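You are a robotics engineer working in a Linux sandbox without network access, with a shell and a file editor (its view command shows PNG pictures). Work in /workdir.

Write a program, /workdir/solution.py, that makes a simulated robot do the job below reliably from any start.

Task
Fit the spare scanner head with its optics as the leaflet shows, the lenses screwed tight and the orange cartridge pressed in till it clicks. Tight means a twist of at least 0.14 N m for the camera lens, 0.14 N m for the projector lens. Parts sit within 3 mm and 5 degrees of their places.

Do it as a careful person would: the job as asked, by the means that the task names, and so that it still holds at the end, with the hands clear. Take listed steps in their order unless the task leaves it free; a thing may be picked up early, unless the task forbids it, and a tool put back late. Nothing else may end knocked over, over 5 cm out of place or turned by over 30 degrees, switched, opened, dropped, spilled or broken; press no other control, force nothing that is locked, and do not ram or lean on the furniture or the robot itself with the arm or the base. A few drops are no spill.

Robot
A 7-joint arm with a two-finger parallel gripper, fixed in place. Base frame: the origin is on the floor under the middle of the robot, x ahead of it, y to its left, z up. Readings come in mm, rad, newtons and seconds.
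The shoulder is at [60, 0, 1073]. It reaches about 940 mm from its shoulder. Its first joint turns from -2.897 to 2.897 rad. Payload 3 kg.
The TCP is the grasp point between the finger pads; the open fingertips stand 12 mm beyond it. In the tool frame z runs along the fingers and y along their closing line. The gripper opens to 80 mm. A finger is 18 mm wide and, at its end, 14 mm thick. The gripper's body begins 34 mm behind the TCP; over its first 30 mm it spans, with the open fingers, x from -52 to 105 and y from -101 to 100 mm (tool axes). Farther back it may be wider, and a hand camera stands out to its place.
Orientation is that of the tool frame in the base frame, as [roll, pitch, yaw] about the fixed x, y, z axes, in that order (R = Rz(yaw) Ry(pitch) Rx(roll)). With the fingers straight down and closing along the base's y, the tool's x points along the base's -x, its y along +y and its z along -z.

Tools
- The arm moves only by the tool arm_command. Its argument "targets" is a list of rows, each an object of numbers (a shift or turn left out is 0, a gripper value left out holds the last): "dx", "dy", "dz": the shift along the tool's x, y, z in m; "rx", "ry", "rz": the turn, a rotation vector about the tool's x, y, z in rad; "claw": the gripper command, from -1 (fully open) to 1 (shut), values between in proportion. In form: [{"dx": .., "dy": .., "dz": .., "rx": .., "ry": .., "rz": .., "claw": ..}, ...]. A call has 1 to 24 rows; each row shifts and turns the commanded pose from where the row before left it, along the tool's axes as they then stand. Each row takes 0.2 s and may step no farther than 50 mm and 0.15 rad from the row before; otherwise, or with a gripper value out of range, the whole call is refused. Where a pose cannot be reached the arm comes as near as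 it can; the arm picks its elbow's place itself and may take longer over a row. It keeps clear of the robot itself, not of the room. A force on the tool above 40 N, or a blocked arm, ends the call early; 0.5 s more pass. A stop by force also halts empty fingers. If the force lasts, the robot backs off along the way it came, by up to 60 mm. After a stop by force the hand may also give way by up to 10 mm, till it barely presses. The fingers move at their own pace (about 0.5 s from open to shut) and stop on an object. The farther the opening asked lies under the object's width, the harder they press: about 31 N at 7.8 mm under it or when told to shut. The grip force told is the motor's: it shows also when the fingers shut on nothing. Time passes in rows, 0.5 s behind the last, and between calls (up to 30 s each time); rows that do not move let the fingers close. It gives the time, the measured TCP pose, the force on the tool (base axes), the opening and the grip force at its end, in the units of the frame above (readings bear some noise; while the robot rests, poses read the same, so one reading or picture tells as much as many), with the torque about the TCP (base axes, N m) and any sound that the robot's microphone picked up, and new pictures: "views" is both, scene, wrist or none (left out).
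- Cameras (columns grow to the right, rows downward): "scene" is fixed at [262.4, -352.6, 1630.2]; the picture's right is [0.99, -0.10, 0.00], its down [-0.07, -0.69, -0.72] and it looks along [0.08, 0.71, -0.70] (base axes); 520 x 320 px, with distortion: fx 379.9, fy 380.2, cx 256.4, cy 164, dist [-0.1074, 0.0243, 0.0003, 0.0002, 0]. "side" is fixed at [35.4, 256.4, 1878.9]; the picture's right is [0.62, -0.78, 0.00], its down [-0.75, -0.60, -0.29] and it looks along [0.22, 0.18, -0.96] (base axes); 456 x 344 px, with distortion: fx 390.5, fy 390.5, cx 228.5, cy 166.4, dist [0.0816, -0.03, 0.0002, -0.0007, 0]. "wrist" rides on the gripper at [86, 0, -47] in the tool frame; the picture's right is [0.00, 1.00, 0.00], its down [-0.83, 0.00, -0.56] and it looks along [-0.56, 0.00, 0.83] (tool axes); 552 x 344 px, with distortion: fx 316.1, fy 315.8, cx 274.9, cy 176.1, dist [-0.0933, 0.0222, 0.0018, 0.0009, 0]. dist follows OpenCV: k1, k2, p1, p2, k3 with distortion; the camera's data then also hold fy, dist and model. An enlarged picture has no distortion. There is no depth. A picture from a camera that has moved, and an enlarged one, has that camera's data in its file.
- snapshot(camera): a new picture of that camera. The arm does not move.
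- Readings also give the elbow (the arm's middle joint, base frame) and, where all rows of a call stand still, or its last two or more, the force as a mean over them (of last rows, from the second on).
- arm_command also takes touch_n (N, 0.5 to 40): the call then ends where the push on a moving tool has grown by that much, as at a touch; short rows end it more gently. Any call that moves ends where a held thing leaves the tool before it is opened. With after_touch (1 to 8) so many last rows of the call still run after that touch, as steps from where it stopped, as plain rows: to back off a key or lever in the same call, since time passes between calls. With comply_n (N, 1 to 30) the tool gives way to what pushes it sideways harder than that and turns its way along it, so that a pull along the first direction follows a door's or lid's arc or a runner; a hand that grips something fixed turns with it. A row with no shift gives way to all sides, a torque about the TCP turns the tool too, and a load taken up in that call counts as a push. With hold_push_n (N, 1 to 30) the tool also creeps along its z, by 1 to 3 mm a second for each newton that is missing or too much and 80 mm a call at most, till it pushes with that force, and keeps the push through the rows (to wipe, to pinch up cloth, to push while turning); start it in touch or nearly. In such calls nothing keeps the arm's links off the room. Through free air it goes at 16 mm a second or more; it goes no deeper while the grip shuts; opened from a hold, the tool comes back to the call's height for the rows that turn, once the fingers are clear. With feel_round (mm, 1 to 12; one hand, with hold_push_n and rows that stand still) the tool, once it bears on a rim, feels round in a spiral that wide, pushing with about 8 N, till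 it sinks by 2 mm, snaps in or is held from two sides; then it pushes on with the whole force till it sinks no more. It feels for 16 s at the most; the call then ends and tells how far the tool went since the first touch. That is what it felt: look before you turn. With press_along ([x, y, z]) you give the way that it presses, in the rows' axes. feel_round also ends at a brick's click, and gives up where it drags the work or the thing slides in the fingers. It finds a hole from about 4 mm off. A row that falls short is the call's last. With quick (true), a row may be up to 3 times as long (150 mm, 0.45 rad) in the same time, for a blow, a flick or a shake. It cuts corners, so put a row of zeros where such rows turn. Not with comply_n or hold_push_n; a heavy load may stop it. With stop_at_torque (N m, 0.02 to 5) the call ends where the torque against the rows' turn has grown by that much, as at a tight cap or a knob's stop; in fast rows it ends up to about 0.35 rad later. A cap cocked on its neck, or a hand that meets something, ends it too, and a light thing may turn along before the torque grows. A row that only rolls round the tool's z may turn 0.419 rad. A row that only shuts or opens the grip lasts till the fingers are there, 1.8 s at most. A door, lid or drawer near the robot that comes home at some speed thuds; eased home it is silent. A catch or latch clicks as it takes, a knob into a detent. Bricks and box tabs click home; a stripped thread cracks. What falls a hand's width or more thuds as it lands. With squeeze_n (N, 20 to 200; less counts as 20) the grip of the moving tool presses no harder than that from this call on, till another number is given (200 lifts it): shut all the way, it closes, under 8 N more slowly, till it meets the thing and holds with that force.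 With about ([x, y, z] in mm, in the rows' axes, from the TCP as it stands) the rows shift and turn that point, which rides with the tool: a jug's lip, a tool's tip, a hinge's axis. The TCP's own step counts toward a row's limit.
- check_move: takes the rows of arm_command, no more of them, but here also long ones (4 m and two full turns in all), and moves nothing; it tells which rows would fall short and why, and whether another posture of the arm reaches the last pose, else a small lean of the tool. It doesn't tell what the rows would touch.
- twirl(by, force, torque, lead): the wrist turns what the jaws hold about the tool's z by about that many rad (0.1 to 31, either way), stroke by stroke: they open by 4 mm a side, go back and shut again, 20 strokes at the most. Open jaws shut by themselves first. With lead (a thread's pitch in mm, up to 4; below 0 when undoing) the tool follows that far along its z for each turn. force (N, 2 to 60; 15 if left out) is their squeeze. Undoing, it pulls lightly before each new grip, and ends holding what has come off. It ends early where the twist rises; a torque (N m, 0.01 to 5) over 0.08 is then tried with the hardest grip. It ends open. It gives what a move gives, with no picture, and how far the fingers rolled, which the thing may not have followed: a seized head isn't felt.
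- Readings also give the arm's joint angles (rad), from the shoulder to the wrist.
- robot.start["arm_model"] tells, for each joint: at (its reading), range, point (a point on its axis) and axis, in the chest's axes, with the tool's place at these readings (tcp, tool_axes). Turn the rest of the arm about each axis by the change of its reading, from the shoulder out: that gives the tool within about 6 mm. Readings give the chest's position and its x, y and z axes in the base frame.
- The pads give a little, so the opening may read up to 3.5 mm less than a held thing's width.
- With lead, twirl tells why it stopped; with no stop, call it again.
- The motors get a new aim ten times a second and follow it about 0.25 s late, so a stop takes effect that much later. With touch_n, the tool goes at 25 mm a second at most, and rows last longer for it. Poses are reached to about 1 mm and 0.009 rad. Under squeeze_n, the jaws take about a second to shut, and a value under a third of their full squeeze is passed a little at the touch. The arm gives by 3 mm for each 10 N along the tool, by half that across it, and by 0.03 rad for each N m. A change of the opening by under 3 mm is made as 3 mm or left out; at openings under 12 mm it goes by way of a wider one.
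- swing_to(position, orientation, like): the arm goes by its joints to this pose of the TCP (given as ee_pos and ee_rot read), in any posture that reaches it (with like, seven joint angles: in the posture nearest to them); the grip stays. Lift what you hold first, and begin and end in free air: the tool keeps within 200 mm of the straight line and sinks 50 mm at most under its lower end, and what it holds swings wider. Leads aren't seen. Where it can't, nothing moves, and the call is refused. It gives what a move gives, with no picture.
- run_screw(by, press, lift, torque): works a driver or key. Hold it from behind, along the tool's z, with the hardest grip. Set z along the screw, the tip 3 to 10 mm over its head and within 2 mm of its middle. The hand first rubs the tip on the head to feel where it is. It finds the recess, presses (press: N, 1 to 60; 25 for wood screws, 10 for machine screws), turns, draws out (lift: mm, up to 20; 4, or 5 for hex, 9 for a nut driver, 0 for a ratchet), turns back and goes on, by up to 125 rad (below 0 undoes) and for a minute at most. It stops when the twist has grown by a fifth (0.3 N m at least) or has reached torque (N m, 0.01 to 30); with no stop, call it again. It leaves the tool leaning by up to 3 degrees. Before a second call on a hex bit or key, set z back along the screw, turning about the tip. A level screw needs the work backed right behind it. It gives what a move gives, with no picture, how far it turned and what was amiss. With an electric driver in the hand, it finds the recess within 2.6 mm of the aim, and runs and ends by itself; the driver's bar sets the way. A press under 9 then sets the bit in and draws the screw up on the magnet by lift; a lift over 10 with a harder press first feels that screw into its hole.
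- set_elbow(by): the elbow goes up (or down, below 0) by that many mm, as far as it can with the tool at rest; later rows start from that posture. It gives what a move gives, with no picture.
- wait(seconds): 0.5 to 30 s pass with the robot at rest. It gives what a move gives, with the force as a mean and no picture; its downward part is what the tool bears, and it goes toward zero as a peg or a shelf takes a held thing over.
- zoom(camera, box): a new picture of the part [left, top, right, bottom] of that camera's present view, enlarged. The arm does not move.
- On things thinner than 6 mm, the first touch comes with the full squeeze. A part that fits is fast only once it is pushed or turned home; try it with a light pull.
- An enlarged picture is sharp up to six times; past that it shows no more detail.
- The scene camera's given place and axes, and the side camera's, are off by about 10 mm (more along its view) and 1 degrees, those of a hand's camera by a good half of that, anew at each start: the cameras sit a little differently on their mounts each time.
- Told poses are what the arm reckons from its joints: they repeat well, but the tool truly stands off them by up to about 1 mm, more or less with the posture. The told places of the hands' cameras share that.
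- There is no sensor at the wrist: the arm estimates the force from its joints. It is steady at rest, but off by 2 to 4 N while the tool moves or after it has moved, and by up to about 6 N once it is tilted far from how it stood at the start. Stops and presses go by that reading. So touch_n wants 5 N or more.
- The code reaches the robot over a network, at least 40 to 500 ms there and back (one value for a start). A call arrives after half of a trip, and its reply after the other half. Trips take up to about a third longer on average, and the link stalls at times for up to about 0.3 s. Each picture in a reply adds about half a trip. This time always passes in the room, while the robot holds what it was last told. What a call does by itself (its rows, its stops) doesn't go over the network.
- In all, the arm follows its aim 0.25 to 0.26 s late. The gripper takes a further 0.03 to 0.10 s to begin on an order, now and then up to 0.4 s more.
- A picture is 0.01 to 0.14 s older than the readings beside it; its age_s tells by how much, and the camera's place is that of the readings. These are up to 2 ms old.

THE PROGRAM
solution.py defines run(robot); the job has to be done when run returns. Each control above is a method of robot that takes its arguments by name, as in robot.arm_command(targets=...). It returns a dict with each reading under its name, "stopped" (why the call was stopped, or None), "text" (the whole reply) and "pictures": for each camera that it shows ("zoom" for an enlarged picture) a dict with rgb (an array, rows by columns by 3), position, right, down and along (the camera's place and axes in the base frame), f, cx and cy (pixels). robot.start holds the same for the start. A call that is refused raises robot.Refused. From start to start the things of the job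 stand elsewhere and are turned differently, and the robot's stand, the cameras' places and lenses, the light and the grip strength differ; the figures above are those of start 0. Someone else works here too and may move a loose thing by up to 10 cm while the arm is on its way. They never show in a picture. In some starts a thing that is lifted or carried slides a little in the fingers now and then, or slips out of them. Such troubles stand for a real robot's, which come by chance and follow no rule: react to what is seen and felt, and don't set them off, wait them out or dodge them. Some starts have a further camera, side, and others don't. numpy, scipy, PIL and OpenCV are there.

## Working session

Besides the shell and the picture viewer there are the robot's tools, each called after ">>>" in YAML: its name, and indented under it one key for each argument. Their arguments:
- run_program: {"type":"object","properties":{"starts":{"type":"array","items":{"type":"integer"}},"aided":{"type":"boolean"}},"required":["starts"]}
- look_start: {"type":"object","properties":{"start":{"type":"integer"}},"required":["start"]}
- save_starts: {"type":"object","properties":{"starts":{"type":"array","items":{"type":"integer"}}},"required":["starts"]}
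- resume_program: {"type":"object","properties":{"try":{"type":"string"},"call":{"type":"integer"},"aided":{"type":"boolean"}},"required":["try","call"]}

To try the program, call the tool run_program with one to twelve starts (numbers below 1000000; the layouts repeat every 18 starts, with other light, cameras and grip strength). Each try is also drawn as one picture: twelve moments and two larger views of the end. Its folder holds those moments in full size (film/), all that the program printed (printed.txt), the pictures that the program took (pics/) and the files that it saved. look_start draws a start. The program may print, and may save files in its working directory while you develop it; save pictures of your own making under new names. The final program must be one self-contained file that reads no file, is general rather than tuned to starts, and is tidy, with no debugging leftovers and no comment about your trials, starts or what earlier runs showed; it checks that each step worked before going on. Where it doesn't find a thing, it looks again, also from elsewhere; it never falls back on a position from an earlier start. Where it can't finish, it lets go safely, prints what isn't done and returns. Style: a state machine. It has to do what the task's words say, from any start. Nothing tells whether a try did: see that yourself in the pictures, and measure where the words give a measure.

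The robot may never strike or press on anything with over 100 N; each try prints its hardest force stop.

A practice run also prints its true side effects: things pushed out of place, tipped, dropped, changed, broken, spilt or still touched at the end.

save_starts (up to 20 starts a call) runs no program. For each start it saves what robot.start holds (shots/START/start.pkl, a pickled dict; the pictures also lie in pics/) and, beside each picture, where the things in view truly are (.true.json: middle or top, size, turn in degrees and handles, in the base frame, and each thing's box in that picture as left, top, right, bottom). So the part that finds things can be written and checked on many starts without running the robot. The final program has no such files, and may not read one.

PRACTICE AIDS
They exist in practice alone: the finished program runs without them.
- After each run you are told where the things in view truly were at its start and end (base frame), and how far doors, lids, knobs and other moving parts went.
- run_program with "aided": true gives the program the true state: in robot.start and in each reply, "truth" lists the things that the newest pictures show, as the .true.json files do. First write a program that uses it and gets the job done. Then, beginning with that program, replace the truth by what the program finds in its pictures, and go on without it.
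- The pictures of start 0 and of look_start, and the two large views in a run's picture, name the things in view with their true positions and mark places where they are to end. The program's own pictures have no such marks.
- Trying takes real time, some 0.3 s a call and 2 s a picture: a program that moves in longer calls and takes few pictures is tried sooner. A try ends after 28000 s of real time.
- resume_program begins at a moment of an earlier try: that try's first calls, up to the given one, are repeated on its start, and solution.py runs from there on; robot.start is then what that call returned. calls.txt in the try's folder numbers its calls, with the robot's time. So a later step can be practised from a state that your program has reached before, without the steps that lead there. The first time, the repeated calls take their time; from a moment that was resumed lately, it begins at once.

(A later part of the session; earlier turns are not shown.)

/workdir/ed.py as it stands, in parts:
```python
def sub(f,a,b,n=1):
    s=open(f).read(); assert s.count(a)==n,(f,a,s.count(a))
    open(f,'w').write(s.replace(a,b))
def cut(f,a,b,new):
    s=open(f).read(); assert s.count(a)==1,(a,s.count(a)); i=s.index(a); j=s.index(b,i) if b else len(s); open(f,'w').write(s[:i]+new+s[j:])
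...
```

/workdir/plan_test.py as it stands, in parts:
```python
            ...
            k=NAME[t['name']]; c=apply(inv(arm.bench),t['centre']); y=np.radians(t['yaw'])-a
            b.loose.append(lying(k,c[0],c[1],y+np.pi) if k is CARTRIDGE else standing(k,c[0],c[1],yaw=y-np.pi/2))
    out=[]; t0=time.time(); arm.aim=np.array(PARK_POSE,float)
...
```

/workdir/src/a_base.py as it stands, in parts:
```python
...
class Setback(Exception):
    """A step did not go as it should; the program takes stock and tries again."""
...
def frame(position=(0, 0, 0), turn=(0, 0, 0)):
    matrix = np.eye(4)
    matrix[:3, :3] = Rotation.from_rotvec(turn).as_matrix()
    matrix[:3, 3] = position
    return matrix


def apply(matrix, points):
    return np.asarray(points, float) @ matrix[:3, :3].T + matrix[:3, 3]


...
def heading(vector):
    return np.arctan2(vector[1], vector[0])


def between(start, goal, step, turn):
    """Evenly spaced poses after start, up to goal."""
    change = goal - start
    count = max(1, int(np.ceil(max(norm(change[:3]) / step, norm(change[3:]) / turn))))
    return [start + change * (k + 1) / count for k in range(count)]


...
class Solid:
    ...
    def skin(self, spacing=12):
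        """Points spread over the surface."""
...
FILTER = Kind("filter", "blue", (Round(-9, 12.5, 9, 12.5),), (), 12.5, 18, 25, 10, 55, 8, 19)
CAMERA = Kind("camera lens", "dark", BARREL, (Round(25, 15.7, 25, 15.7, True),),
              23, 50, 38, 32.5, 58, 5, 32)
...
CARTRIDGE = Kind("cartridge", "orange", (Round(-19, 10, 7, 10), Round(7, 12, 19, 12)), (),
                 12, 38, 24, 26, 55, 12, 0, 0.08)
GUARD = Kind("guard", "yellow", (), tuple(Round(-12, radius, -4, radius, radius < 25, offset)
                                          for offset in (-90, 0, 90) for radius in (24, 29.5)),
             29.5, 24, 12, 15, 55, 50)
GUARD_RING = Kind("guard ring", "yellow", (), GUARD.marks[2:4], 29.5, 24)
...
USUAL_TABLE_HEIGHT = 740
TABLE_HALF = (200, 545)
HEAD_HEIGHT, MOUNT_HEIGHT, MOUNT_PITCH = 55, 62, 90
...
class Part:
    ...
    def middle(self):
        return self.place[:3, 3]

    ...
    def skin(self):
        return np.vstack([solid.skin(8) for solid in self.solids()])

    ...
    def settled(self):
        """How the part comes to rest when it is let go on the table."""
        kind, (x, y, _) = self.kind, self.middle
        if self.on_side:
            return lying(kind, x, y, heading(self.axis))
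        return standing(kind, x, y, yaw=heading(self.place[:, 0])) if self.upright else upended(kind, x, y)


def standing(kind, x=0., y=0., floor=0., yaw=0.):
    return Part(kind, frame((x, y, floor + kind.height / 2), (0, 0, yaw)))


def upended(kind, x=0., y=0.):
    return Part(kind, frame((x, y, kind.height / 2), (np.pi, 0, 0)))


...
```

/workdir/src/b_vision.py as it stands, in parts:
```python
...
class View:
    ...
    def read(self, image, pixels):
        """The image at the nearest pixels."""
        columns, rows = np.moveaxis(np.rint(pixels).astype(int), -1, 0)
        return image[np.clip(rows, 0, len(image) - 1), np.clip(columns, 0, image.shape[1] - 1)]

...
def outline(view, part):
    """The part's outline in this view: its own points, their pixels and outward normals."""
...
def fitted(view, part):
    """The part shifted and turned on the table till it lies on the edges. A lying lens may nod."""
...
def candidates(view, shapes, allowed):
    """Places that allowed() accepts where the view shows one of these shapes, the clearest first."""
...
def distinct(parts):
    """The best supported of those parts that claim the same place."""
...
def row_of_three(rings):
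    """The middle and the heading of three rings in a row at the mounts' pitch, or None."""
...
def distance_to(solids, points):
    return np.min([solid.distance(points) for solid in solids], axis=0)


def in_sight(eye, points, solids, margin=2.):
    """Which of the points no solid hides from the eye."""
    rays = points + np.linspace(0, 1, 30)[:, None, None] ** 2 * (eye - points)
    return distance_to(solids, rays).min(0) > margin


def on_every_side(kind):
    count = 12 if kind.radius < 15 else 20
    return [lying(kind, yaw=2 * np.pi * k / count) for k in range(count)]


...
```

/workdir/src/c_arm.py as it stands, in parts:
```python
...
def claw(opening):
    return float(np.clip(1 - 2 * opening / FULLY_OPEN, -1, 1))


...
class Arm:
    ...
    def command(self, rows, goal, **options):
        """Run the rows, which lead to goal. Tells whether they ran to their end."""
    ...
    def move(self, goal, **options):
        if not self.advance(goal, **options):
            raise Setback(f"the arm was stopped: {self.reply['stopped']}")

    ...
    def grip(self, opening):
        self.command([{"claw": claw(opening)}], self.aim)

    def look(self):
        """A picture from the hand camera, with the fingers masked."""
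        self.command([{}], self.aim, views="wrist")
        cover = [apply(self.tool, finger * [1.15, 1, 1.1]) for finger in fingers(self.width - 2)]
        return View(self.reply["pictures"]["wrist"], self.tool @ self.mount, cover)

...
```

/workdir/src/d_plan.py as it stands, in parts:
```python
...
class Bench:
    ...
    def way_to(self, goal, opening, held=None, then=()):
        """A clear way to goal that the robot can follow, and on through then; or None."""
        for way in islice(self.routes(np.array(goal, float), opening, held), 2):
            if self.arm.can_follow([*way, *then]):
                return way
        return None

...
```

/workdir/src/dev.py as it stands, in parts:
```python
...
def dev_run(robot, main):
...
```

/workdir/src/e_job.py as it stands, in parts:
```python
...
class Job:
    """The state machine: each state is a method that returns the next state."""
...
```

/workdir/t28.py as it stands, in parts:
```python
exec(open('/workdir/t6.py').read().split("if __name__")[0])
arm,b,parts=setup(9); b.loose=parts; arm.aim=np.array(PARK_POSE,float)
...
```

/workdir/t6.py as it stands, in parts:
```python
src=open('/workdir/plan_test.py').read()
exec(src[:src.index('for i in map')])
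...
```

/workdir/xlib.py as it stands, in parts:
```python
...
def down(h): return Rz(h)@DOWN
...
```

```bash
cd /workdir && cat > e17.py <<'EOF'
from ed import *
cut(A,'''def upended(kind''',None,'''def upended(kind, x=0., y=0., floor=0.):
    return Part(kind, frame((x, y, floor + kind.height / 2), (np.pi, 0, 0)))


def lying(kind, x=0., y=0., floor=0., yaw=0.):
    """The part on its side, its top end toward yaw."""
    height = floor + kind.body[0].low_radius - kind.body[0].low * kind.slant
    return Part(kind, frame((x, y, height), (0, 0, yaw)) @ frame(turn=(0, np.pi / 2 - kind.slant, 0)))
''')
sub(A,'lying(kind, x, y, heading(self.axis))','lying(kind, x, y, yaw=heading(self.axis))')
cut(B,'''def on_every_side(kind):''',None,'''def positions(kind, floor):
    """The ways in which a part can rest: upright, on its side and upside down."""
    count = 12 if kind.radius < 15 else 20
    return ([standing(kind, floor=floor)],
            [lying(kind, floor=floor, yaw=2 * np.pi * k / count) for k in range(count)],
            [upended(kind, floor=floor)])[:2 if kind is FILTER else 3]


def parts_in(view, kinds, fixtures, upset=()):
    """The loose parts of these kinds that the view shows.

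    Those of the upset kinds are looked for in every position, and on top of the head too.
    """
    def open_table(points):
        return (np.abs(points[:, :2]) < TABLE_HALF).all(1) & in_sight(view.eye, points, fixtures)

    def close_by(points):
        return open_table(points) & (norm(points - view.eye, axis=1) < 420)

    def on_head(points):
        return close_by(points) & (np.abs(points[:, :2]) < HEAD_HALF).all(1)

    found = []
    for kind in kinds:
        if kind is GUARD:
            row = row_of_three(candidates(view, [standing(GUARD_RING)], open_table))
            if row:
                found.append(fitted(view, standing(GUARD, *row[0][:2], yaw=row[1] % np.pi - np.pi / 2)))
            continue
        usual = 2 if kind is CARTRIDGE else 1
        searches = [(shapes, close_by) for shapes in positions(kind, 0)[usual:]]
        searches += [(shapes, on_head) for shapes in positions(kind, HEAD_HEIGHT)]
        for shapes in positions(kind, 0)[:usual]:
            found += candidates(view, shapes, open_table)
        for shapes, allowed in searches * (kind in upset):
            found += [Part(kind, part.place, part.support - 0.05) for part in candidates(view, shapes, allowed)
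                      if view.read(view.free, outline(view, part)[1]).mean() > 0.95
                      and distance_to(fixtures, part.skin()).min() > -4]
    return distinct([part for part in found if part.support > 0.65 and open_table(part.middle[None])[0]])
''')
sub(A,'TABLE_HALF = (200, 545)','TABLE_HALF, HEAD_HALF = (200, 545), (45, 160)')
sub('/workdir/plan_test.py','lying(k,c[0],c[1],y+np.pi)','lying(k,c[0],c[1],yaw=y+np.pi)')
sub('/workdir/t6.py','lying(k,c[0],c[1],y+np.pi)','lying(k,c[0],c[1],yaw=y+np.pi)')
EOF
python3 e17.py && ./build.sh && cat > src/x4.py <<'EOF'

_bring = Job.bring
def bring(self):
    step = len(self.bench.fitted)
    if step not in self.drops: return _bring(self)
    self.drops.remove(step); arm = self.arm; travel = self.travel
    def dropping(goal):
        self.travel = travel
        way = self.bench.way_to(goal, arm.width, self.held)
        poses = [p for a, b in zip((arm.aim, *way), way) for p in between(a, b, 45, 0.14)]
        over = [k for k, p in enumerate(poses) if abs(p[0]) < 75 and abs(p[1]) < 190]
        k = max(int(self.rng.choice(over)), 1); k0 = max(k - 20, 0)
        for p in poses[:k0]: arm.move(p)
        rows = arm.rows(poses[k0:k + 2]); rows[k - k0]['claw'] = claw(arm.width + 8)
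        arm.command(rows, poses[k0:k + 2][-1]); arm.grip(0); arm.look()
        T = [(t['name'], apply(inv(arm.bench), t['centre']).round(), t['tilt']) for t in arm.reply['truth']]
        print('dropped', self.kind.name, 'step', step, 'at', poses[k][:3].round(), [t for t in T if self.kind.name in t[0] and norm(t[1][:2] - poses[k][:2]) < 200 and (self.kind is not CAMERA or 'proj' not in t[0])])
        raise Setback('dropped')
    self.travel = dropping
    return _bring(self)
bring.__name__ = 'bring'; Job.bring = bring
def run(robot):
    def main(proxy):
        j = proxy.job = Job(proxy)
        j.rng = np.random.default_rng(int(abs(robot.start["ee_pos"][0] + robot.start["ee_pos"][1]) * 10))
        j.drops = [int(j.rng.integers(0, 3)), int(j.rng.integers(3, 6)), int(j.rng.integers(6, 10)), 10]
        j.drops = j.drops[int(j.rng.integers(0, 3)):]
        j.run()
    dev_run(robot, main)
EOF
cat src/a_base.py src/b_vision.py src/c_arm.py src/d_plan.py src/e_job.py src/dev.py src/x4.py > solution.py; python3 -m py_compile solution.py
```

```text
1540 solution.py
```

>>> run_program:
  starts: [0,4,8,9,10,12,13,7]
  aided: true

```text
start 0: the program ran to its end; ended at 1418 s after 823 calls; force stops 0; side effects: none; picture: runs/026_start0/film.png
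truly, at the start (base frame, mm): blue filter middle [98.0, 796.0, 749.0], turned 40.0 degrees; lens hood middle [672.0, 114.0, 754.0], turned 137.0 degrees; blue filter middle [185.0, 694.0, 749.0], turned -174.0 degrees; lens hood middle [681.0, 220.0, 754.0], turned 163.0 degrees; blue filter middle [69.0, 646.0, 749.0], turned -105.0 degrees; lens hood middle [592.0, 261.0, 754.0], turned -145.0 degrees; yellow lens guard middle [356.0, 259.0, 752.0], turned -34.0 degrees; camera lens middle [134.0, 463.0, 765.0], turned 73.0 degrees; projector lens middle [208.0, 619.0, 765.0], turned -10.0 degrees; camera lens middle [93.0, 568.0, 765.0], turned -152.0 degrees; drying cartridge middle [500.0, 122.0, 751.0], turned -119.0 degrees
truly, at the end (base frame, mm): blue filter middle [425.0, 354.0, 804.0], turned 40.0 degrees; lens hood middle [297.0, 481.0, 839.0], turned 138.0 degrees; blue filter middle [361.0, 417.0, 804.0], turned -178.0 degrees; lens hood middle [361.0, 418.0, 839.0], turned 163.0 degrees; blue filter middle [297.0, 481.0, 804.0], turned -110.0 degrees; lens hood middle [425.0, 354.0, 839.0], turned 90.0 degrees; yellow lens guard middle [361.0, 417.0, 807.0], turned -45.0 degrees; camera lens middle [297.0, 480.0, 820.0], turned 165.0 degrees; projector lens middle [360.0, 417.0, 820.0], turned 58.0 degrees; camera lens middle [424.0, 353.0, 820.0], turned -83.0 degrees; drying cartridge middle [470.0, 308.0, 814.0], turned 135.0 degrees; leaflet middle [477.0, 506.0, 958.0], turned -45.0 degrees; spare scanner head middle [378.0, 399.0, 773.0], turned -45.0 degrees
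dropped camera lens step 3 at [-70. 172. 124.] [('camera lens', array([-84., 181.,  25.]), 0), ('camera lens', array([-81., 321.,  25.]), 0)]
bring: dropped
dropped hood step 7 at [-20. 115. 147.] [('lens hood', array([-76.,  12.,  26.]), 84)]
bring: dropped
probe: the hood is not in its seat
set_down: there is no free place for the hood
dropped cartridge step 10 at [  -0. -130.  121.] [('drying cartridge', array([ -18., -155.,   74.]), 0)]
bring: dropped
probe: the cartridge is not in its seat
The head is fitted.
real 1856 cpu 319 11:08:21

start 4: the program ran to its end; ended at 915 s after 542 calls; force stops 0; side effects: none; picture: runs/026_start4/film.png
truly, at the start (base frame, mm): blue filter middle [96.0, 702.0, 749.0], turned -145.0 degrees; lens hood middle [553.0, 277.0, 754.0], turned 32.0 degrees; blue filter middle [93.0, 422.0, 749.0], turned -127.0 degrees; lens hood middle [639.0, 169.0, 754.0], turned 105.0 degrees; blue filter middle [112.0, 483.0, 749.0], turned -15.0 degrees; lens hood middle [511.0, 149.0, 754.0], turned -32.0 degrees; yellow lens guard middle [272.0, 360.0, 752.0], turned -43.0 degrees; camera lens middle [144.0, 546.0, 765.0], turned -164.0 degrees; projector lens middle [6.0, 741.0, 765.0], turned 114.0 degrees; camera lens middle [68.0, 623.0, 765.0], turned 74.0 degrees; drying cartridge middle [441.0, 231.0, 751.0], turned -150.0 degrees; spare scanner head middle [343.0, 435.0, 773.0], turned -45.0 degrees
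truly, at the end (base frame, mm): blue filter middle [389.0, 389.0, 804.0], turned -143.0 degrees; lens hood middle [553.0, 277.0, 754.0], turned 32.0 degrees; blue filter middle [261.0, 516.0, 804.0], turned -127.0 degrees; lens hood middle [639.0, 169.0, 754.0], turned 105.0 degrees; blue filter middle [325.0, 452.0, 804.0], turned -14.0 degrees; lens hood middle [511.0, 149.0, 754.0], turned -32.0 degrees; yellow lens guard middle [301.0, 424.0, 827.0], turned -45.0 degrees; camera lens middle [261.0, 516.0, 820.0], turned -41.0 degrees; projector lens middle [325.0, 452.0, 820.0], turned -168.0 degrees; camera lens middle [389.0, 389.0, 820.0], turned 84.0 degrees; drying cartridge middle [441.0, 231.0, 751.0], turned -150.0 degrees; leaflet middle [442.0, 534.0, 958.0], turned -45.0 degrees; spare scanner head middle [343.0, 435.0, 773.0], turned -45.0 degrees
dropped filter step 2 at [-73. -65. 100.] [('blue filter', array([-110., -179.,    8.]), 0), ('blue filter', array([ -1., 116.,  63.]), 0), ('blue filter', array([-0., 26., 63.]), 0)]
bring: dropped
dropped camera lens step 3 at [-41. 184. 123.] [('camera lens', array([-46., 193.,  24.]), 0), ('camera lens', array([-62., 328.,  24.]), 0)]
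bring: dropped
dropped guard step 6 at [ -2. -20. 150.] [('yellow lens guard', array([-38.,  23.,  86.]), 69)]
bring: dropped
probe: the guard is not in its seat
survey: no guard is to be seen
Not done: guard, hood, hood, hood, cartridge
real 1141 cpu 102 11:07:55

start 8: the program ran to its end; ended at 2172 s after 545 calls; force stops 0; side effects: so lens1 is still touched; picture: runs/026_start8/film.png
truly, at the start (base frame, mm): blue filter middle [355.0, 712.0, 749.0], turned -19.0 degrees; lens hood middle [592.0, 249.0, 754.0], turned 122.0 degrees; blue filter middle [309.0, 666.0, 749.0], turned -66.0 degrees; lens hood middle [858.0, 272.0, 754.0], turned 141.0 degrees; blue filter middle [279.0, 612.0, 749.0], turned 18.0 degrees; lens hood middle [684.0, 177.0, 754.0], turned -168.0 degrees; yellow lens guard middle [466.0, 383.0, 752.0], turned -42.0 degrees; camera lens middle [303.0, 491.0, 765.0], turned 138.0 degrees; projector lens middle [374.0, 631.0, 765.0], turned 95.0 degrees; camera lens middle [217.0, 700.0, 765.0], turned 106.0 degrees; drying cartridge middle [632.0, 122.0, 751.0], turned 27.0 degrees
truly, at the end (base frame, mm): blue filter middle [566.0, 424.0, 804.0], turned 37.0 degrees; lens hood middle [592.0, 249.0, 754.0], turned 122.0 degrees; blue filter middle [502.0, 488.0, 804.0], turned -43.0 degrees; lens hood middle [858.0, 272.0, 754.0], turned 141.0 degrees; blue filter middle [438.0, 552.0, 804.0], turned 5.0 degrees; lens hood middle [684.0, 177.0, 754.0], turned -168.0 degrees; yellow lens guard middle [468.0, 381.0, 752.0], turned -42.0 degrees; camera lens middle [438.0, 551.0, 820.0], turned -153.0 degrees; projector lens middle [445.0, 395.0, 987.0], turned 9.0 degrees; camera lens middle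 [217.0, 700.0, 765.0], turned 106.0 degrees; drying cartridge middle [632.0, 122.0, 751.0], turned 27.0 degrees; leaflet middle [619.0, 570.0, 958.0], turned -45.0 degrees; spare scanner head middle [520.0, 470.0, 773.0], turned -45.0 degrees
dropped filter step 2 at [  0. -65. 101.] [('blue filter', array([-40., -66.,  64.]), 0), ('blue filter', array([ 1., 26., 64.]), 0), ('blue filter', array([  1., 115.,  64.]), 0)]
bring: dropped
probe: the filter is not in its seat
dropped projector lens step 4 at [-73.  25. 124.] [('projector lens', array([-103.,   18.,   34.]), 0)]
bring: dropped
take: the fingers did not close on the projector lens
take: the fingers did not close on the projector lens
take: the fingers did not close on the projector lens
take: the fingers did not close on the projector lens
take: the fingers did not close on the projector lens
take: the fingers did not close on the projector lens
take: the fingers did not close on the projector lens
take: the fingers did not close on the projector lens
take: the fingers did not close on the projector lens
take: the fingers did not close on the projector lens
Not done: projector lens, camera lens, guard, hood, hood, hood, cartridge
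real 3322 cpu 1307 11:06:10

start 9: the program ran to its end; ended at 891 s after 563 calls; force stops 0; side effects: so hood2 is still touched; picture: runs/026_start9/film.png
truly, at the start (base frame, mm): blue filter middle [178.0, 744.0, 749.0], turned 160.0 degrees; lens hood middle [509.0, 270.0, 754.0], turned 137.0 degrees; blue filter middle [224.0, 513.0, 749.0], turned 128.0 degrees; lens hood middle [618.0, 112.0, 754.0], turned -16.0 degrees; blue filter middle [119.0, 680.0, 749.0], turned -76.0 degrees; lens hood middle [640.0, 309.0, 754.0], turned 7.0 degrees; yellow lens guard middle [386.0, 384.0, 752.0], turned -40.0 degrees; camera lens middle [330.0, 749.0, 765.0], turned 63.0 degrees; projector lens middle [272.0, 680.0, 765.0], turned 66.0 degrees; camera lens middle [178.0, 627.0, 765.0], turned -126.0 degrees; drying cartridge middle [540.0, 163.0, 751.0], turned 117.0 degrees
truly, at the end (base frame, mm): blue filter middle [495.0, 424.0, 804.0], turned 179.0 degrees; lens hood middle [368.0, 552.0, 839.0], turned 137.0 degrees; blue filter middle [368.0, 551.0, 804.0], turned 128.0 degrees; lens hood middle [431.0, 487.0, 839.0], turned -16.0 degrees; blue filter middle [432.0, 488.0, 804.0], turned -43.0 degrees; lens hood middle [374.0, 390.0, 987.0], turned 43.0 degrees; yellow lens guard middle [432.0, 488.0, 807.0], turned -45.0 degrees; camera lens middle [495.0, 424.0, 820.0], turned 158.0 degrees; projector lens middle [431.0, 488.0, 820.0], turned 135.0 degrees; camera lens middle [368.0, 551.0, 820.0], turned -57.0 degrees; drying cartridge middle [540.0, 163.0, 751.0], turned 117.0 degrees; leaflet middle [548.0, 570.0, 958.0], turned -45.0 degrees; spare scanner head middle [449.0, 470.0, 773.0], turned -45.0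 degrees
dropped hood step 9 at [   9. -144.  147.] [('lens hood', array([-1., 24., 99.]), 0), ('lens hood', array([ -46., -188.,   25.]), 82)]
bring: dropped
take: the fingers did not close on the hood
survey: no hood is to be seen
Not done: hood, cartridge
real 1330 cpu 146 11:06:15

start 10: the program ran to its end; ended at 916 s after 591 calls; force stops 0; side effects: so hood0 is still touched; picture: runs/026_start10/film.png
truly, at the start (base frame, mm): blue filter middle [418.0, 615.0, 749.0], turned -74.0 degrees; lens hood middle [832.0, 313.0, 754.0], turned 124.0 degrees; blue filter middle [390.0, 486.0, 749.0], turned 44.0 degrees; lens hood middle [751.0, 262.0, 754.0], turned -20.0 degrees; blue filter middle [284.0, 719.0, 749.0], turned -160.0 degrees; lens hood middle [635.0, 197.0, 754.0], turned -173.0 degrees; yellow lens guard middle [456.0, 330.0, 752.0], turned -45.0 degrees; camera lens middle [329.0, 449.0, 765.0], turned 60.0 degrees; projector lens middle [372.0, 664.0, 765.0], turned 3.0 degrees; camera lens middle [313.0, 596.0, 765.0], turned 3.0 degrees; drying cartridge middle [718.0, 126.0, 751.0], turned -27.0 degrees
truly, at the end (base frame, mm): blue filter middle [537.0, 452.0, 804.0], turned -11.0 degrees; lens hood middle [476.0, 359.0, 998.0], turned 48.0 degrees; blue filter middle [473.0, 516.0, 804.0], turned 45.0 degrees; lens hood middle [537.0, 453.0, 839.0], turned -57.0 degrees; blue filter middle [601.0, 389.0, 804.0], turned -146.0 degrees; lens hood middle [473.0, 516.0, 839.0], turned -173.0 degrees; yellow lens guard middle [538.0, 452.0, 807.0], turned -45.0 degrees; camera lens middle [473.0, 516.0, 820.0], turned 163.0 degrees; projector lens middle [537.0, 452.0, 820.0], turned 72.0 degrees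; camera lens middle [601.0, 389.0, 820.0], turned 72.0 degrees; drying cartridge middle [718.0, 126.0, 751.0], turned -27.0 degrees; leaflet middle [654.0, 534.0, 958.0], turned -45.0 degrees; spare scanner head middle [555.0, 435.0, 773.0], turned -45.0 degrees
dropped camera lens step 3 at [-66. 139. 123.] [('camera lens', array([-76., 146.,  25.]), 0), ('camera lens', array([-57., 285.,  25.]), 0)]
bring: dropped
dropped hood step 9 at [   1. -165.  147.] [('lens hood', array([  37., -200.,   26.]), 84), ('lens hood', array([ 0., 25., 99.]), 0)]
bring: dropped
take: the fingers did not close on the hood
survey: no hood is to be seen
Not done: hood, cartridge
real 1282 cpu 171 11:08:17

start 12: the program ran to its end; ended at 1371 s after 712 calls; force stops 0; side effects: none; picture: runs/026_start12/film.png
truly, at the start (base frame, mm): blue filter middle [122.0, 586.0, 749.0], turned 161.0 degrees; lens hood middle [530.0, 196.0, 754.0], turned -140.0 degrees; blue filter middle [147.0, 644.0, 749.0], turned 39.0 degrees; lens hood middle [748.0, 145.0, 754.0], turned 24.0 degrees; blue filter middle [202.0, 586.0, 749.0], turned -154.0 degrees; lens hood middle [698.0, 297.0, 754.0], turned 98.0 degrees; yellow lens guard middle [401.0, 352.0, 752.0], turned -43.0 degrees; camera lens middle [296.0, 584.0, 765.0], turned 4.0 degrees; projector lens middle [268.0, 497.0, 765.0], turned -106.0 degrees; camera lens middle [311.0, 722.0, 765.0], turned 122.0 degrees; drying cartridge middle [345.0, 319.0, 751.0], turned 155.0 degrees; leaflet middle [584.0, 534.0, 958.0], turned -45.0 degrees; spare scanner head middle [484.0, 435.0, 773.0], turned -45.0 degrees
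truly, at the end (base frame, mm): blue filter middle [403.0, 516.0, 804.0], turned 163.0 degrees; lens hood middle [403.0, 516.0, 839.0], turned -140.0 degrees; blue filter middle [530.0, 389.0, 804.0], turned 39.0 degrees; lens hood middle [467.0, 452.0, 839.0], turned 23.0 degrees; blue filter middle [466.0, 453.0, 804.0], turned 7.0 degrees; lens hood middle [531.0, 389.0, 839.0], turned 28.0 degrees; yellow lens guard middle [467.0, 453.0, 807.0], turned -45.0 degrees; camera lens middle [403.0, 516.0, 820.0], turned 73.0 degrees; projector lens middle [466.0, 452.0, 820.0], turned -37.0 degrees; camera lens middle [530.0, 389.0, 820.0], turned 41.0 degrees; drying cartridge middle [576.0, 343.0, 814.0], turned 13.0 degrees; leaflet middle [585.0, 536.0, 958.0], turned -45.0 degrees; spare scanner head middle [484.0, 435.0, 773.0], turned -45.0 degrees
dropped filter step 1 at [-51. 146. 101.] [('blue filter', array([  1., 116.,  64.]), 0), ('blue filter', array([-61., 201.,  13.]), 90)]
bring: dropped
dropped camera lens step 5 at [-73. -65. 123.] [('camera lens', array([ -0., 115.,  80.]), 0), ('camera lens', array([ -93., -149.,   25.]), 180)]
bring: dropped
dropped hood step 9 at [  32. -175.  147.] [('lens hood', array([  34., -222.,   14.]), 0)]
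bring: dropped
dropped cartridge step 10 at [   0. -130.  121.] [('drying cartridge', array([-115., -115.,   11.]), 85)]
bring: dropped
probe: the cartridge is not in its seat
The head is fitted.
real 1779 cpu 170 11:06:15

start 13: the program ran to its end; ended at 902 s after 580 calls; force stops 0; side effects: so hood0 on the floor; picture: runs/026_start13/film.png
truly, at the start (base frame, mm): blue filter middle [349.0, 511.0, 749.0], turned 134.0 degrees; lens hood middle [812.0, 286.0, 754.0], turned -83.0 degrees; blue filter middle [386.0, 572.0, 749.0], turned 106.0 degrees; lens hood middle [726.0, 206.0, 754.0], turned -127.0 degrees; blue filter middle [364.0, 643.0, 749.0], turned 44.0 degrees; lens hood middle [735.0, 103.0, 754.0], turned 141.0 degrees; yellow lens guard middle [472.0, 272.0, 752.0], turned 151.0 degrees; camera lens middle [306.0, 407.0, 765.0], turned 4.0 degrees; projector lens middle [264.0, 531.0, 765.0], turned 17.0 degrees; camera lens middle [145.0, 662.0, 765.0], turned -28.0 degrees; drying cartridge middle [577.0, 132.0, 751.0], turned 153.0 degrees; spare scanner head middle [520.0, 400.0, 773.0], turned -45.0 degrees; leaflet middle [619.0, 499.0, 958.0], turned -45.0 degrees
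truly, at the end (base frame, mm): blue filter middle [438.0, 481.0, 804.0], turned -169.0 degrees; lens hood middle [-209.0, -173.0, 26.0], turned -110.0 degrees; blue filter middle [502.0, 417.0, 804.0], turned 166.0 degrees; lens hood middle [502.0, 417.0, 839.0], turned -127.0 degrees; blue filter middle [566.0, 353.0, 804.0], turned 53.0 degrees; lens hood middle [438.0, 481.0, 839.0], turned 141.0 degrees; yellow lens guard middle [502.0, 417.0, 807.0], turned 135.0 degrees; camera lens middle [438.0, 481.0, 820.0], turned 73.0 degrees; projector lens middle [502.0, 417.0, 820.0], turned 85.0 degrees; camera lens middle [565.0, 353.0, 820.0], turned 36.0 degrees; drying cartridge middle [577.0, 132.0, 751.0], turned 153.0 degrees; leaflet middle [619.0, 499.0, 958.0], turned -45.0 degrees; spare scanner head middle [519.0, 399.0, 773.0], turned -45.0 degrees
take: the filter did not come along
dropped hood step 9 at [ -0. -65. 147.] [('lens hood', array([ 0., 25., 99.]), 0), ('lens hood', array([  0., 115.,  99.]), 0)]
bring: dropped
probe: the hood is not in its seat
survey: no hood is to be seen
Not done: hood, cartridge
real 1265 cpu 111 11:06:06

start 7: the program ran to its end; ended at 827 s after 558 calls; force stops 1, the hardest at 40 N; side effects: none; picture: runs/026_start7/film.png
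truly, at the start (base frame, mm): blue filter middle [244.0, 552.0, 749.0], turned 97.0 degrees; lens hood middle [683.0, 271.0, 754.0], turned -177.0 degrees; blue filter middle [285.0, 680.0, 749.0], turned 69.0 degrees; lens hood middle [460.0, 226.0, 754.0], turned -20.0 degrees; blue filter middle [71.0, 656.0, 749.0], turned -106.0 degrees; lens hood middle [533.0, 185.0, 754.0], turned 133.0 degrees; yellow lens guard middle [319.0, 397.0, 752.0], turned -43.0 degrees; camera lens middle [204.0, 627.0, 765.0], turned -154.0 degrees; projector lens middle [188.0, 767.0, 765.0], turned -97.0 degrees; camera lens middle [121.0, 598.0, 765.0], turned -104.0 degrees; drying cartridge middle [277.0, 329.0, 751.0], turned -45.0 degrees; leaflet middle [513.0, 534.0, 958.0], turned -45.0 degrees; spare scanner head middle [414.0, 435.0, 773.0], turned -45.0 degrees
truly, at the end (base frame, mm): blue filter middle [332.0, 516.0, 804.0], turned 147.0 degrees; lens hood middle [683.0, 271.0, 754.0], turned -177.0 degrees; blue filter middle [459.0, 389.0, 804.0], turned 68.0 degrees; lens hood middle [460.0, 226.0, 754.0], turned -20.0 degrees; blue filter middle [396.0, 452.0, 804.0], turned -138.0 degrees; lens hood middle [533.0, 185.0, 754.0], turned 133.0 degrees; yellow lens guard middle [273.0, 359.0, 764.0], turned -45.0 degrees; camera lens middle [460.0, 389.0, 820.0], turned -82.0 degrees; projector lens middle [396.0, 452.0, 820.0], turned -29.0 degrees; camera lens middle [332.0, 516.0, 820.0], turned -80.0 degrees; drying cartridge middle [271.0, 328.0, 751.0], turned -139.0 degrees; leaflet middle [513.0, 534.0, 958.0], turned -45.0 degrees; spare scanner head middle [414.0, 435.0, 773.0], turned -45.0 degrees
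dropped camera lens step 3 at [-10. 138. 123.] [('camera lens', array([-12., 287.,  24.]), 0), ('camera lens', array([-31., 241.,  24.]), 180)]
bring: dropped
probe: the camera lens is not in its seat
survey: no guard is to be seen
Not done: guard, hood, hood, hood, cartridge
real 1090 cpu 114 11:08:07
```

```bash
cd /workdir && wc -l src/*.py && cat build.sh && cat src/a_base.py
```

```text
  231 src/a_base.py
  328 src/b_vision.py
  240 src/c_arm.py
  249 src/d_plan.py
   73 src/dev.py
  419 src/e_job.py
   24 src/x1.py
   35 src/x2.py
   46 src/x3.py
   29 src/x4.py
 1674 total
#!/bin/bash
cd /workdir; cat src/a_base.py src/b_vision.py src/c_arm.py src/d_plan.py src/e_job.py > final.py
if [ "$1" = final ]; then cp final.py solution.py; else cat final.py src/dev.py > solution.py; fi
python3 -m py_compile solution.py && wc -l solution.py
"""Fit the spare scanner head: filters, lenses, guard, hoods and drying cartridge.

Lengths are in mm and angles in rad. Places are kept in the bench frame: its origin is on
the table under the middle of the head, x points to the wall, y to the left and z up.
A tool pose is [x, y, z, yaw, pitch, roll]; with all angles zero the fingers point down and
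the hand camera is on the robot's side, and a positive pitch raises that camera.
"""
from contextlib import suppress
from dataclasses import dataclass
from functools import cached_property
from itertools import combinations, islice, product

import cv2
import numpy as np
from numpy.linalg import inv, norm
from scipy.ndimage import gaussian_filter1d, map_coordinates
from scipy.optimize import least_squares
from scipy.spatial.transform import Rotation


class Setback(Exception):
    """A step did not go as it should; the program takes stock and tries again."""


# ---------------------------------------------------------------- geometry

UP, YAW, PITCH = np.eye(6)[2:5]


def frame(position=(0, 0, 0), turn=(0, 0, 0)):
    matrix = np.eye(4)
    matrix[:3, :3] = Rotation.from_rotvec(turn).as_matrix()
    matrix[:3, 3] = position
    return matrix


def apply(matrix, points):
    return np.asarray(points, float) @ matrix[:3, :3].T + matrix[:3, 3]


def nudged(matrix, change):
    """The frame shifted by change[:3] and turned about its own origin by change[3:6]."""
    result = frame(matrix[:3, 3] + change[:3], change[3:6])
    result[:3, :3] = result[:3, :3] @ matrix[:3, :3]
    return result


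def tool_frame(pose):
    matrix = frame(pose[:3])
    matrix[:3, :3] = Rotation.from_euler("ZYX", [pose[3], np.pi + pose[4], pose[5]]).as_matrix()
    return matrix


def tool_pose(matrix, near_yaw):
    yaw, pitch, roll = Rotation.from_matrix(np.diag([-1., 1, -1]) @ matrix[:3, :3]).as_euler("ZYX")
    return np.r_[matrix[:3, 3], near_yaw + wrap(-yaw - near_yaw), pitch, roll]


def wrap(angle):
    return (angle + np.pi) % (2 * np.pi) - np.pi


def heading(vector):
    return np.arctan2(vector[1], vector[0])


def between(start, goal, step, turn):
    """Evenly spaced poses after start, up to goal."""
    change = goal - start
    count = max(1, int(np.ceil(max(norm(change[:3]) / step, norm(change[3:]) / turn))))
    return [start + change * (k + 1) / count for k in range(count)]


@dataclass
class Solid:
    """A box or, with two half sizes (radius and half height), a cylinder."""
    place: np.ndarray
    half: tuple

    def distance(self, points):
        local = np.abs((points - self.place[:3, 3]) @ self.place[:3, :3])
        if len(self.half) == 2:
            local = np.stack([np.hypot(local[..., 0], local[..., 1]), local[..., 2]], -1)
        outside = local - self.half
        return norm(np.maximum(outside, 0), axis=-1) + np.minimum(outside.max(-1), 0)

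    def skin(self, spacing=12):
        """Points spread over the surface."""
        half = self.half if len(self.half) == 3 else (self.half[0], *self.half)
        grid = np.array(list(product(*(np.linspace(-h, h, int(2 * h / spacing) + 2) for h in half))))
        points = grid[np.isclose(np.abs(grid), half).any(1)]
        if len(self.half) == 2:
            points[:, :2] /= np.maximum(norm(points[:, :2], axis=1, keepdims=True) / half[0], 1)
        return apply(self.place, points)


def box(x, y, z):
    spans = np.array([x, y, z], float)
    return Solid(frame(spans.mean(1)), tuple(np.ptp(spans, axis=1) / 2))


# ---------------------------------------------------------------- the things of the job

@dataclass(frozen=True)
class Round:
    """A cone, a hole through one, or a flat disc, about the z axis of a part."""
    low: float
    low_radius: float
    high: float
    high_radius: float
    hole: bool = False
    offset: float = 0.


@dataclass(frozen=True)
class Kind:
    name: str
    colour: str
    body: tuple         # Rounds, with heights from the middle of the part
    marks: tuple        # Rounds that are looked for besides
    radius: float
    height: float
    width: float = 0.   # between the pads
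    tips: float = 0.    # height of the fingertips over the underside, in the grip
    seat: float = 0.    # height of the underside once the part is set in
    entry: float = 0.   # how far above that it can catch on a rim
    rim: float = 0.     # the opening at which the fingertips bear on its top edge
    slant: float = 0.   # by how much its axis rises when it lies on its side


BARREL = (Round(-25, 23, 5, 23), Round(5, 19, 23.5, 19))
FILTER = Kind("filter", "blue", (Round(-9, 12.5, 9, 12.5),), (), 12.5, 18, 25, 10, 55, 8, 19)
CAMERA = Kind("camera lens", "dark", BARREL, (Round(25, 15.7, 25, 15.7, True),),
              23, 50, 38, 32.5, 58, 5, 32)
PROJECTOR = Kind("projector lens", "grey", BARREL, (Round(25, 15, 25, 15), Round(-25, 17.3, -25, 17.3)),
                 23, 50, 38, 32.5, 58, 5, 32)
HOOD = Kind("hood", "dark", (Round(-14, 23.5, 14, 27),), (), 27, 28, 53, 14, 85, 20, 44, 0.125)
CARTRIDGE = Kind("cartridge", "orange", (Round(-19, 10, 7, 10), Round(7, 12, 19, 12)), (),
                 12, 38, 24, 26, 55, 12, 0, 0.08)
GUARD = Kind("guard", "yellow", (), tuple(Round(-12, radius, -4, radius, radius < 25, offset)
                                          for offset in (-90, 0, 90) for radius in (24, 29.5)),
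             29.5, 24, 12, 15, 55, 50)
GUARD_RING = Kind("guard ring", "yellow", (), GUARD.marks[2:4], 29.5, 24)
MOUNT = Kind("mount", "bright", (), (Round(0, 17, 0, 17), Round(0, 13, 0, 13, True)), 17, 0)
LENSES = (CAMERA, PROJECTOR)

USUAL_TABLE_HEIGHT = 740
TABLE_HALF, HEAD_HALF = (200, 545), (45, 160)
HEAD_HEIGHT, MOUNT_HEIGHT, MOUNT_PITCH = 55, 62, 90
MOUNTS_Y, PORT_Y = (115, 25, -65), -130
TAB_OFFSET, TAB_LENGTH = 45, 24
THREAD, THREAD_DEPTH = 3 * 2 * np.pi, 3
FURNITURE = (
    box((-45, 45), (-160, 160), (0, HEAD_HEIGHT)),                      # head
    *(Solid(frame((0, y, 59)), (17, 4)) for y in MOUNTS_Y),
    Solid(frame((0, PORT_Y, 61)), (16, 6)),
    box((85, 200), (-223, 223), (0, 70)),                               # shelf
    Solid(frame((148, 0, 215), (0, 0.34, 0)), (10, 211, 160)),          # leaflet
    box((200, 600), (-900, 900), (0, 900)),                             # wall
)


@dataclass(eq=False)
class Part:
    kind: Kind
    place: np.ndarray       # origin in its middle, z along its axis
    support: float = 1.     # share of its outline that lies on edges in the picture

    @property
    def middle(self):
        return self.place[:3, 3]

    @property
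    def axis(self):
        return self.place[:3, 2]

    @property
    def upright(self):
        return self.axis[2] > 0.7

    @property
    def on_side(self):
        return abs(self.axis[2]) <= 0.7

    @property
    def looks(self):
        """The colour and the Rounds to find it by. Silver hardly shows, so dark glass serves if it can."""
        if self.kind is PROJECTOR and self.upright:
            return "dark", self.kind.marks[:1]
        return self.kind.colour, self.kind.body + self.kind.marks

    def solids(self):
        if self.kind is GUARD:
            return [Solid(self.place @ frame((0, 0, -8)), (30, 120, 4)),
                    Solid(self.place, (6, 56, 12))]
        return [Solid(self.place @ frame((0, 0, (piece.low + piece.high) / 2)),
                      (piece.high_radius, (piece.high - piece.low) / 2)) for piece in self.kind.body]

    def skin(self):
        return np.vstack([solid.skin(8) for solid in self.solids()])

    def seen_from(self, matrix):
        return Part(self.kind, matrix @ self.place)


    def matches(self, other):
        """Whether the other is this very part, but for errors of measuring. A filter's ends are alike."""
        along = self.axis @ other.axis
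        return (other.kind is self.kind and norm(self.middle - other.middle) < 8
                and (abs(along) if self.kind is FILTER else along) > 0.7)

    def settled(self):
        """How the part comes to rest when it is let go on the table."""
        kind, (x, y, _) = self.kind, self.middle
        if self.on_side:
            return lying(kind, x, y, yaw=heading(self.axis))
        return standing(kind, x, y, yaw=heading(self.place[:, 0])) if self.upright else upended(kind, x, y)


def standing(kind, x=0., y=0., floor=0., yaw=0.):
    return Part(kind, frame((x, y, floor + kind.height / 2), (0, 0, yaw)))


def upended(kind, x=0., y=0., floor=0.):
    return Part(kind, frame((x, y, floor + kind.height / 2), (np.pi, 0, 0)))


def lying(kind, x=0., y=0., floor=0., yaw=0.):
    """The part on its side, its top end toward yaw."""
    height = floor + kind.body[0].low_radius - kind.body[0].low * kind.slant
    return Part(kind, frame((x, y, height), (0, 0, yaw)) @ frame(turn=(0, np.pi / 2 - kind.slant, 0)))
```

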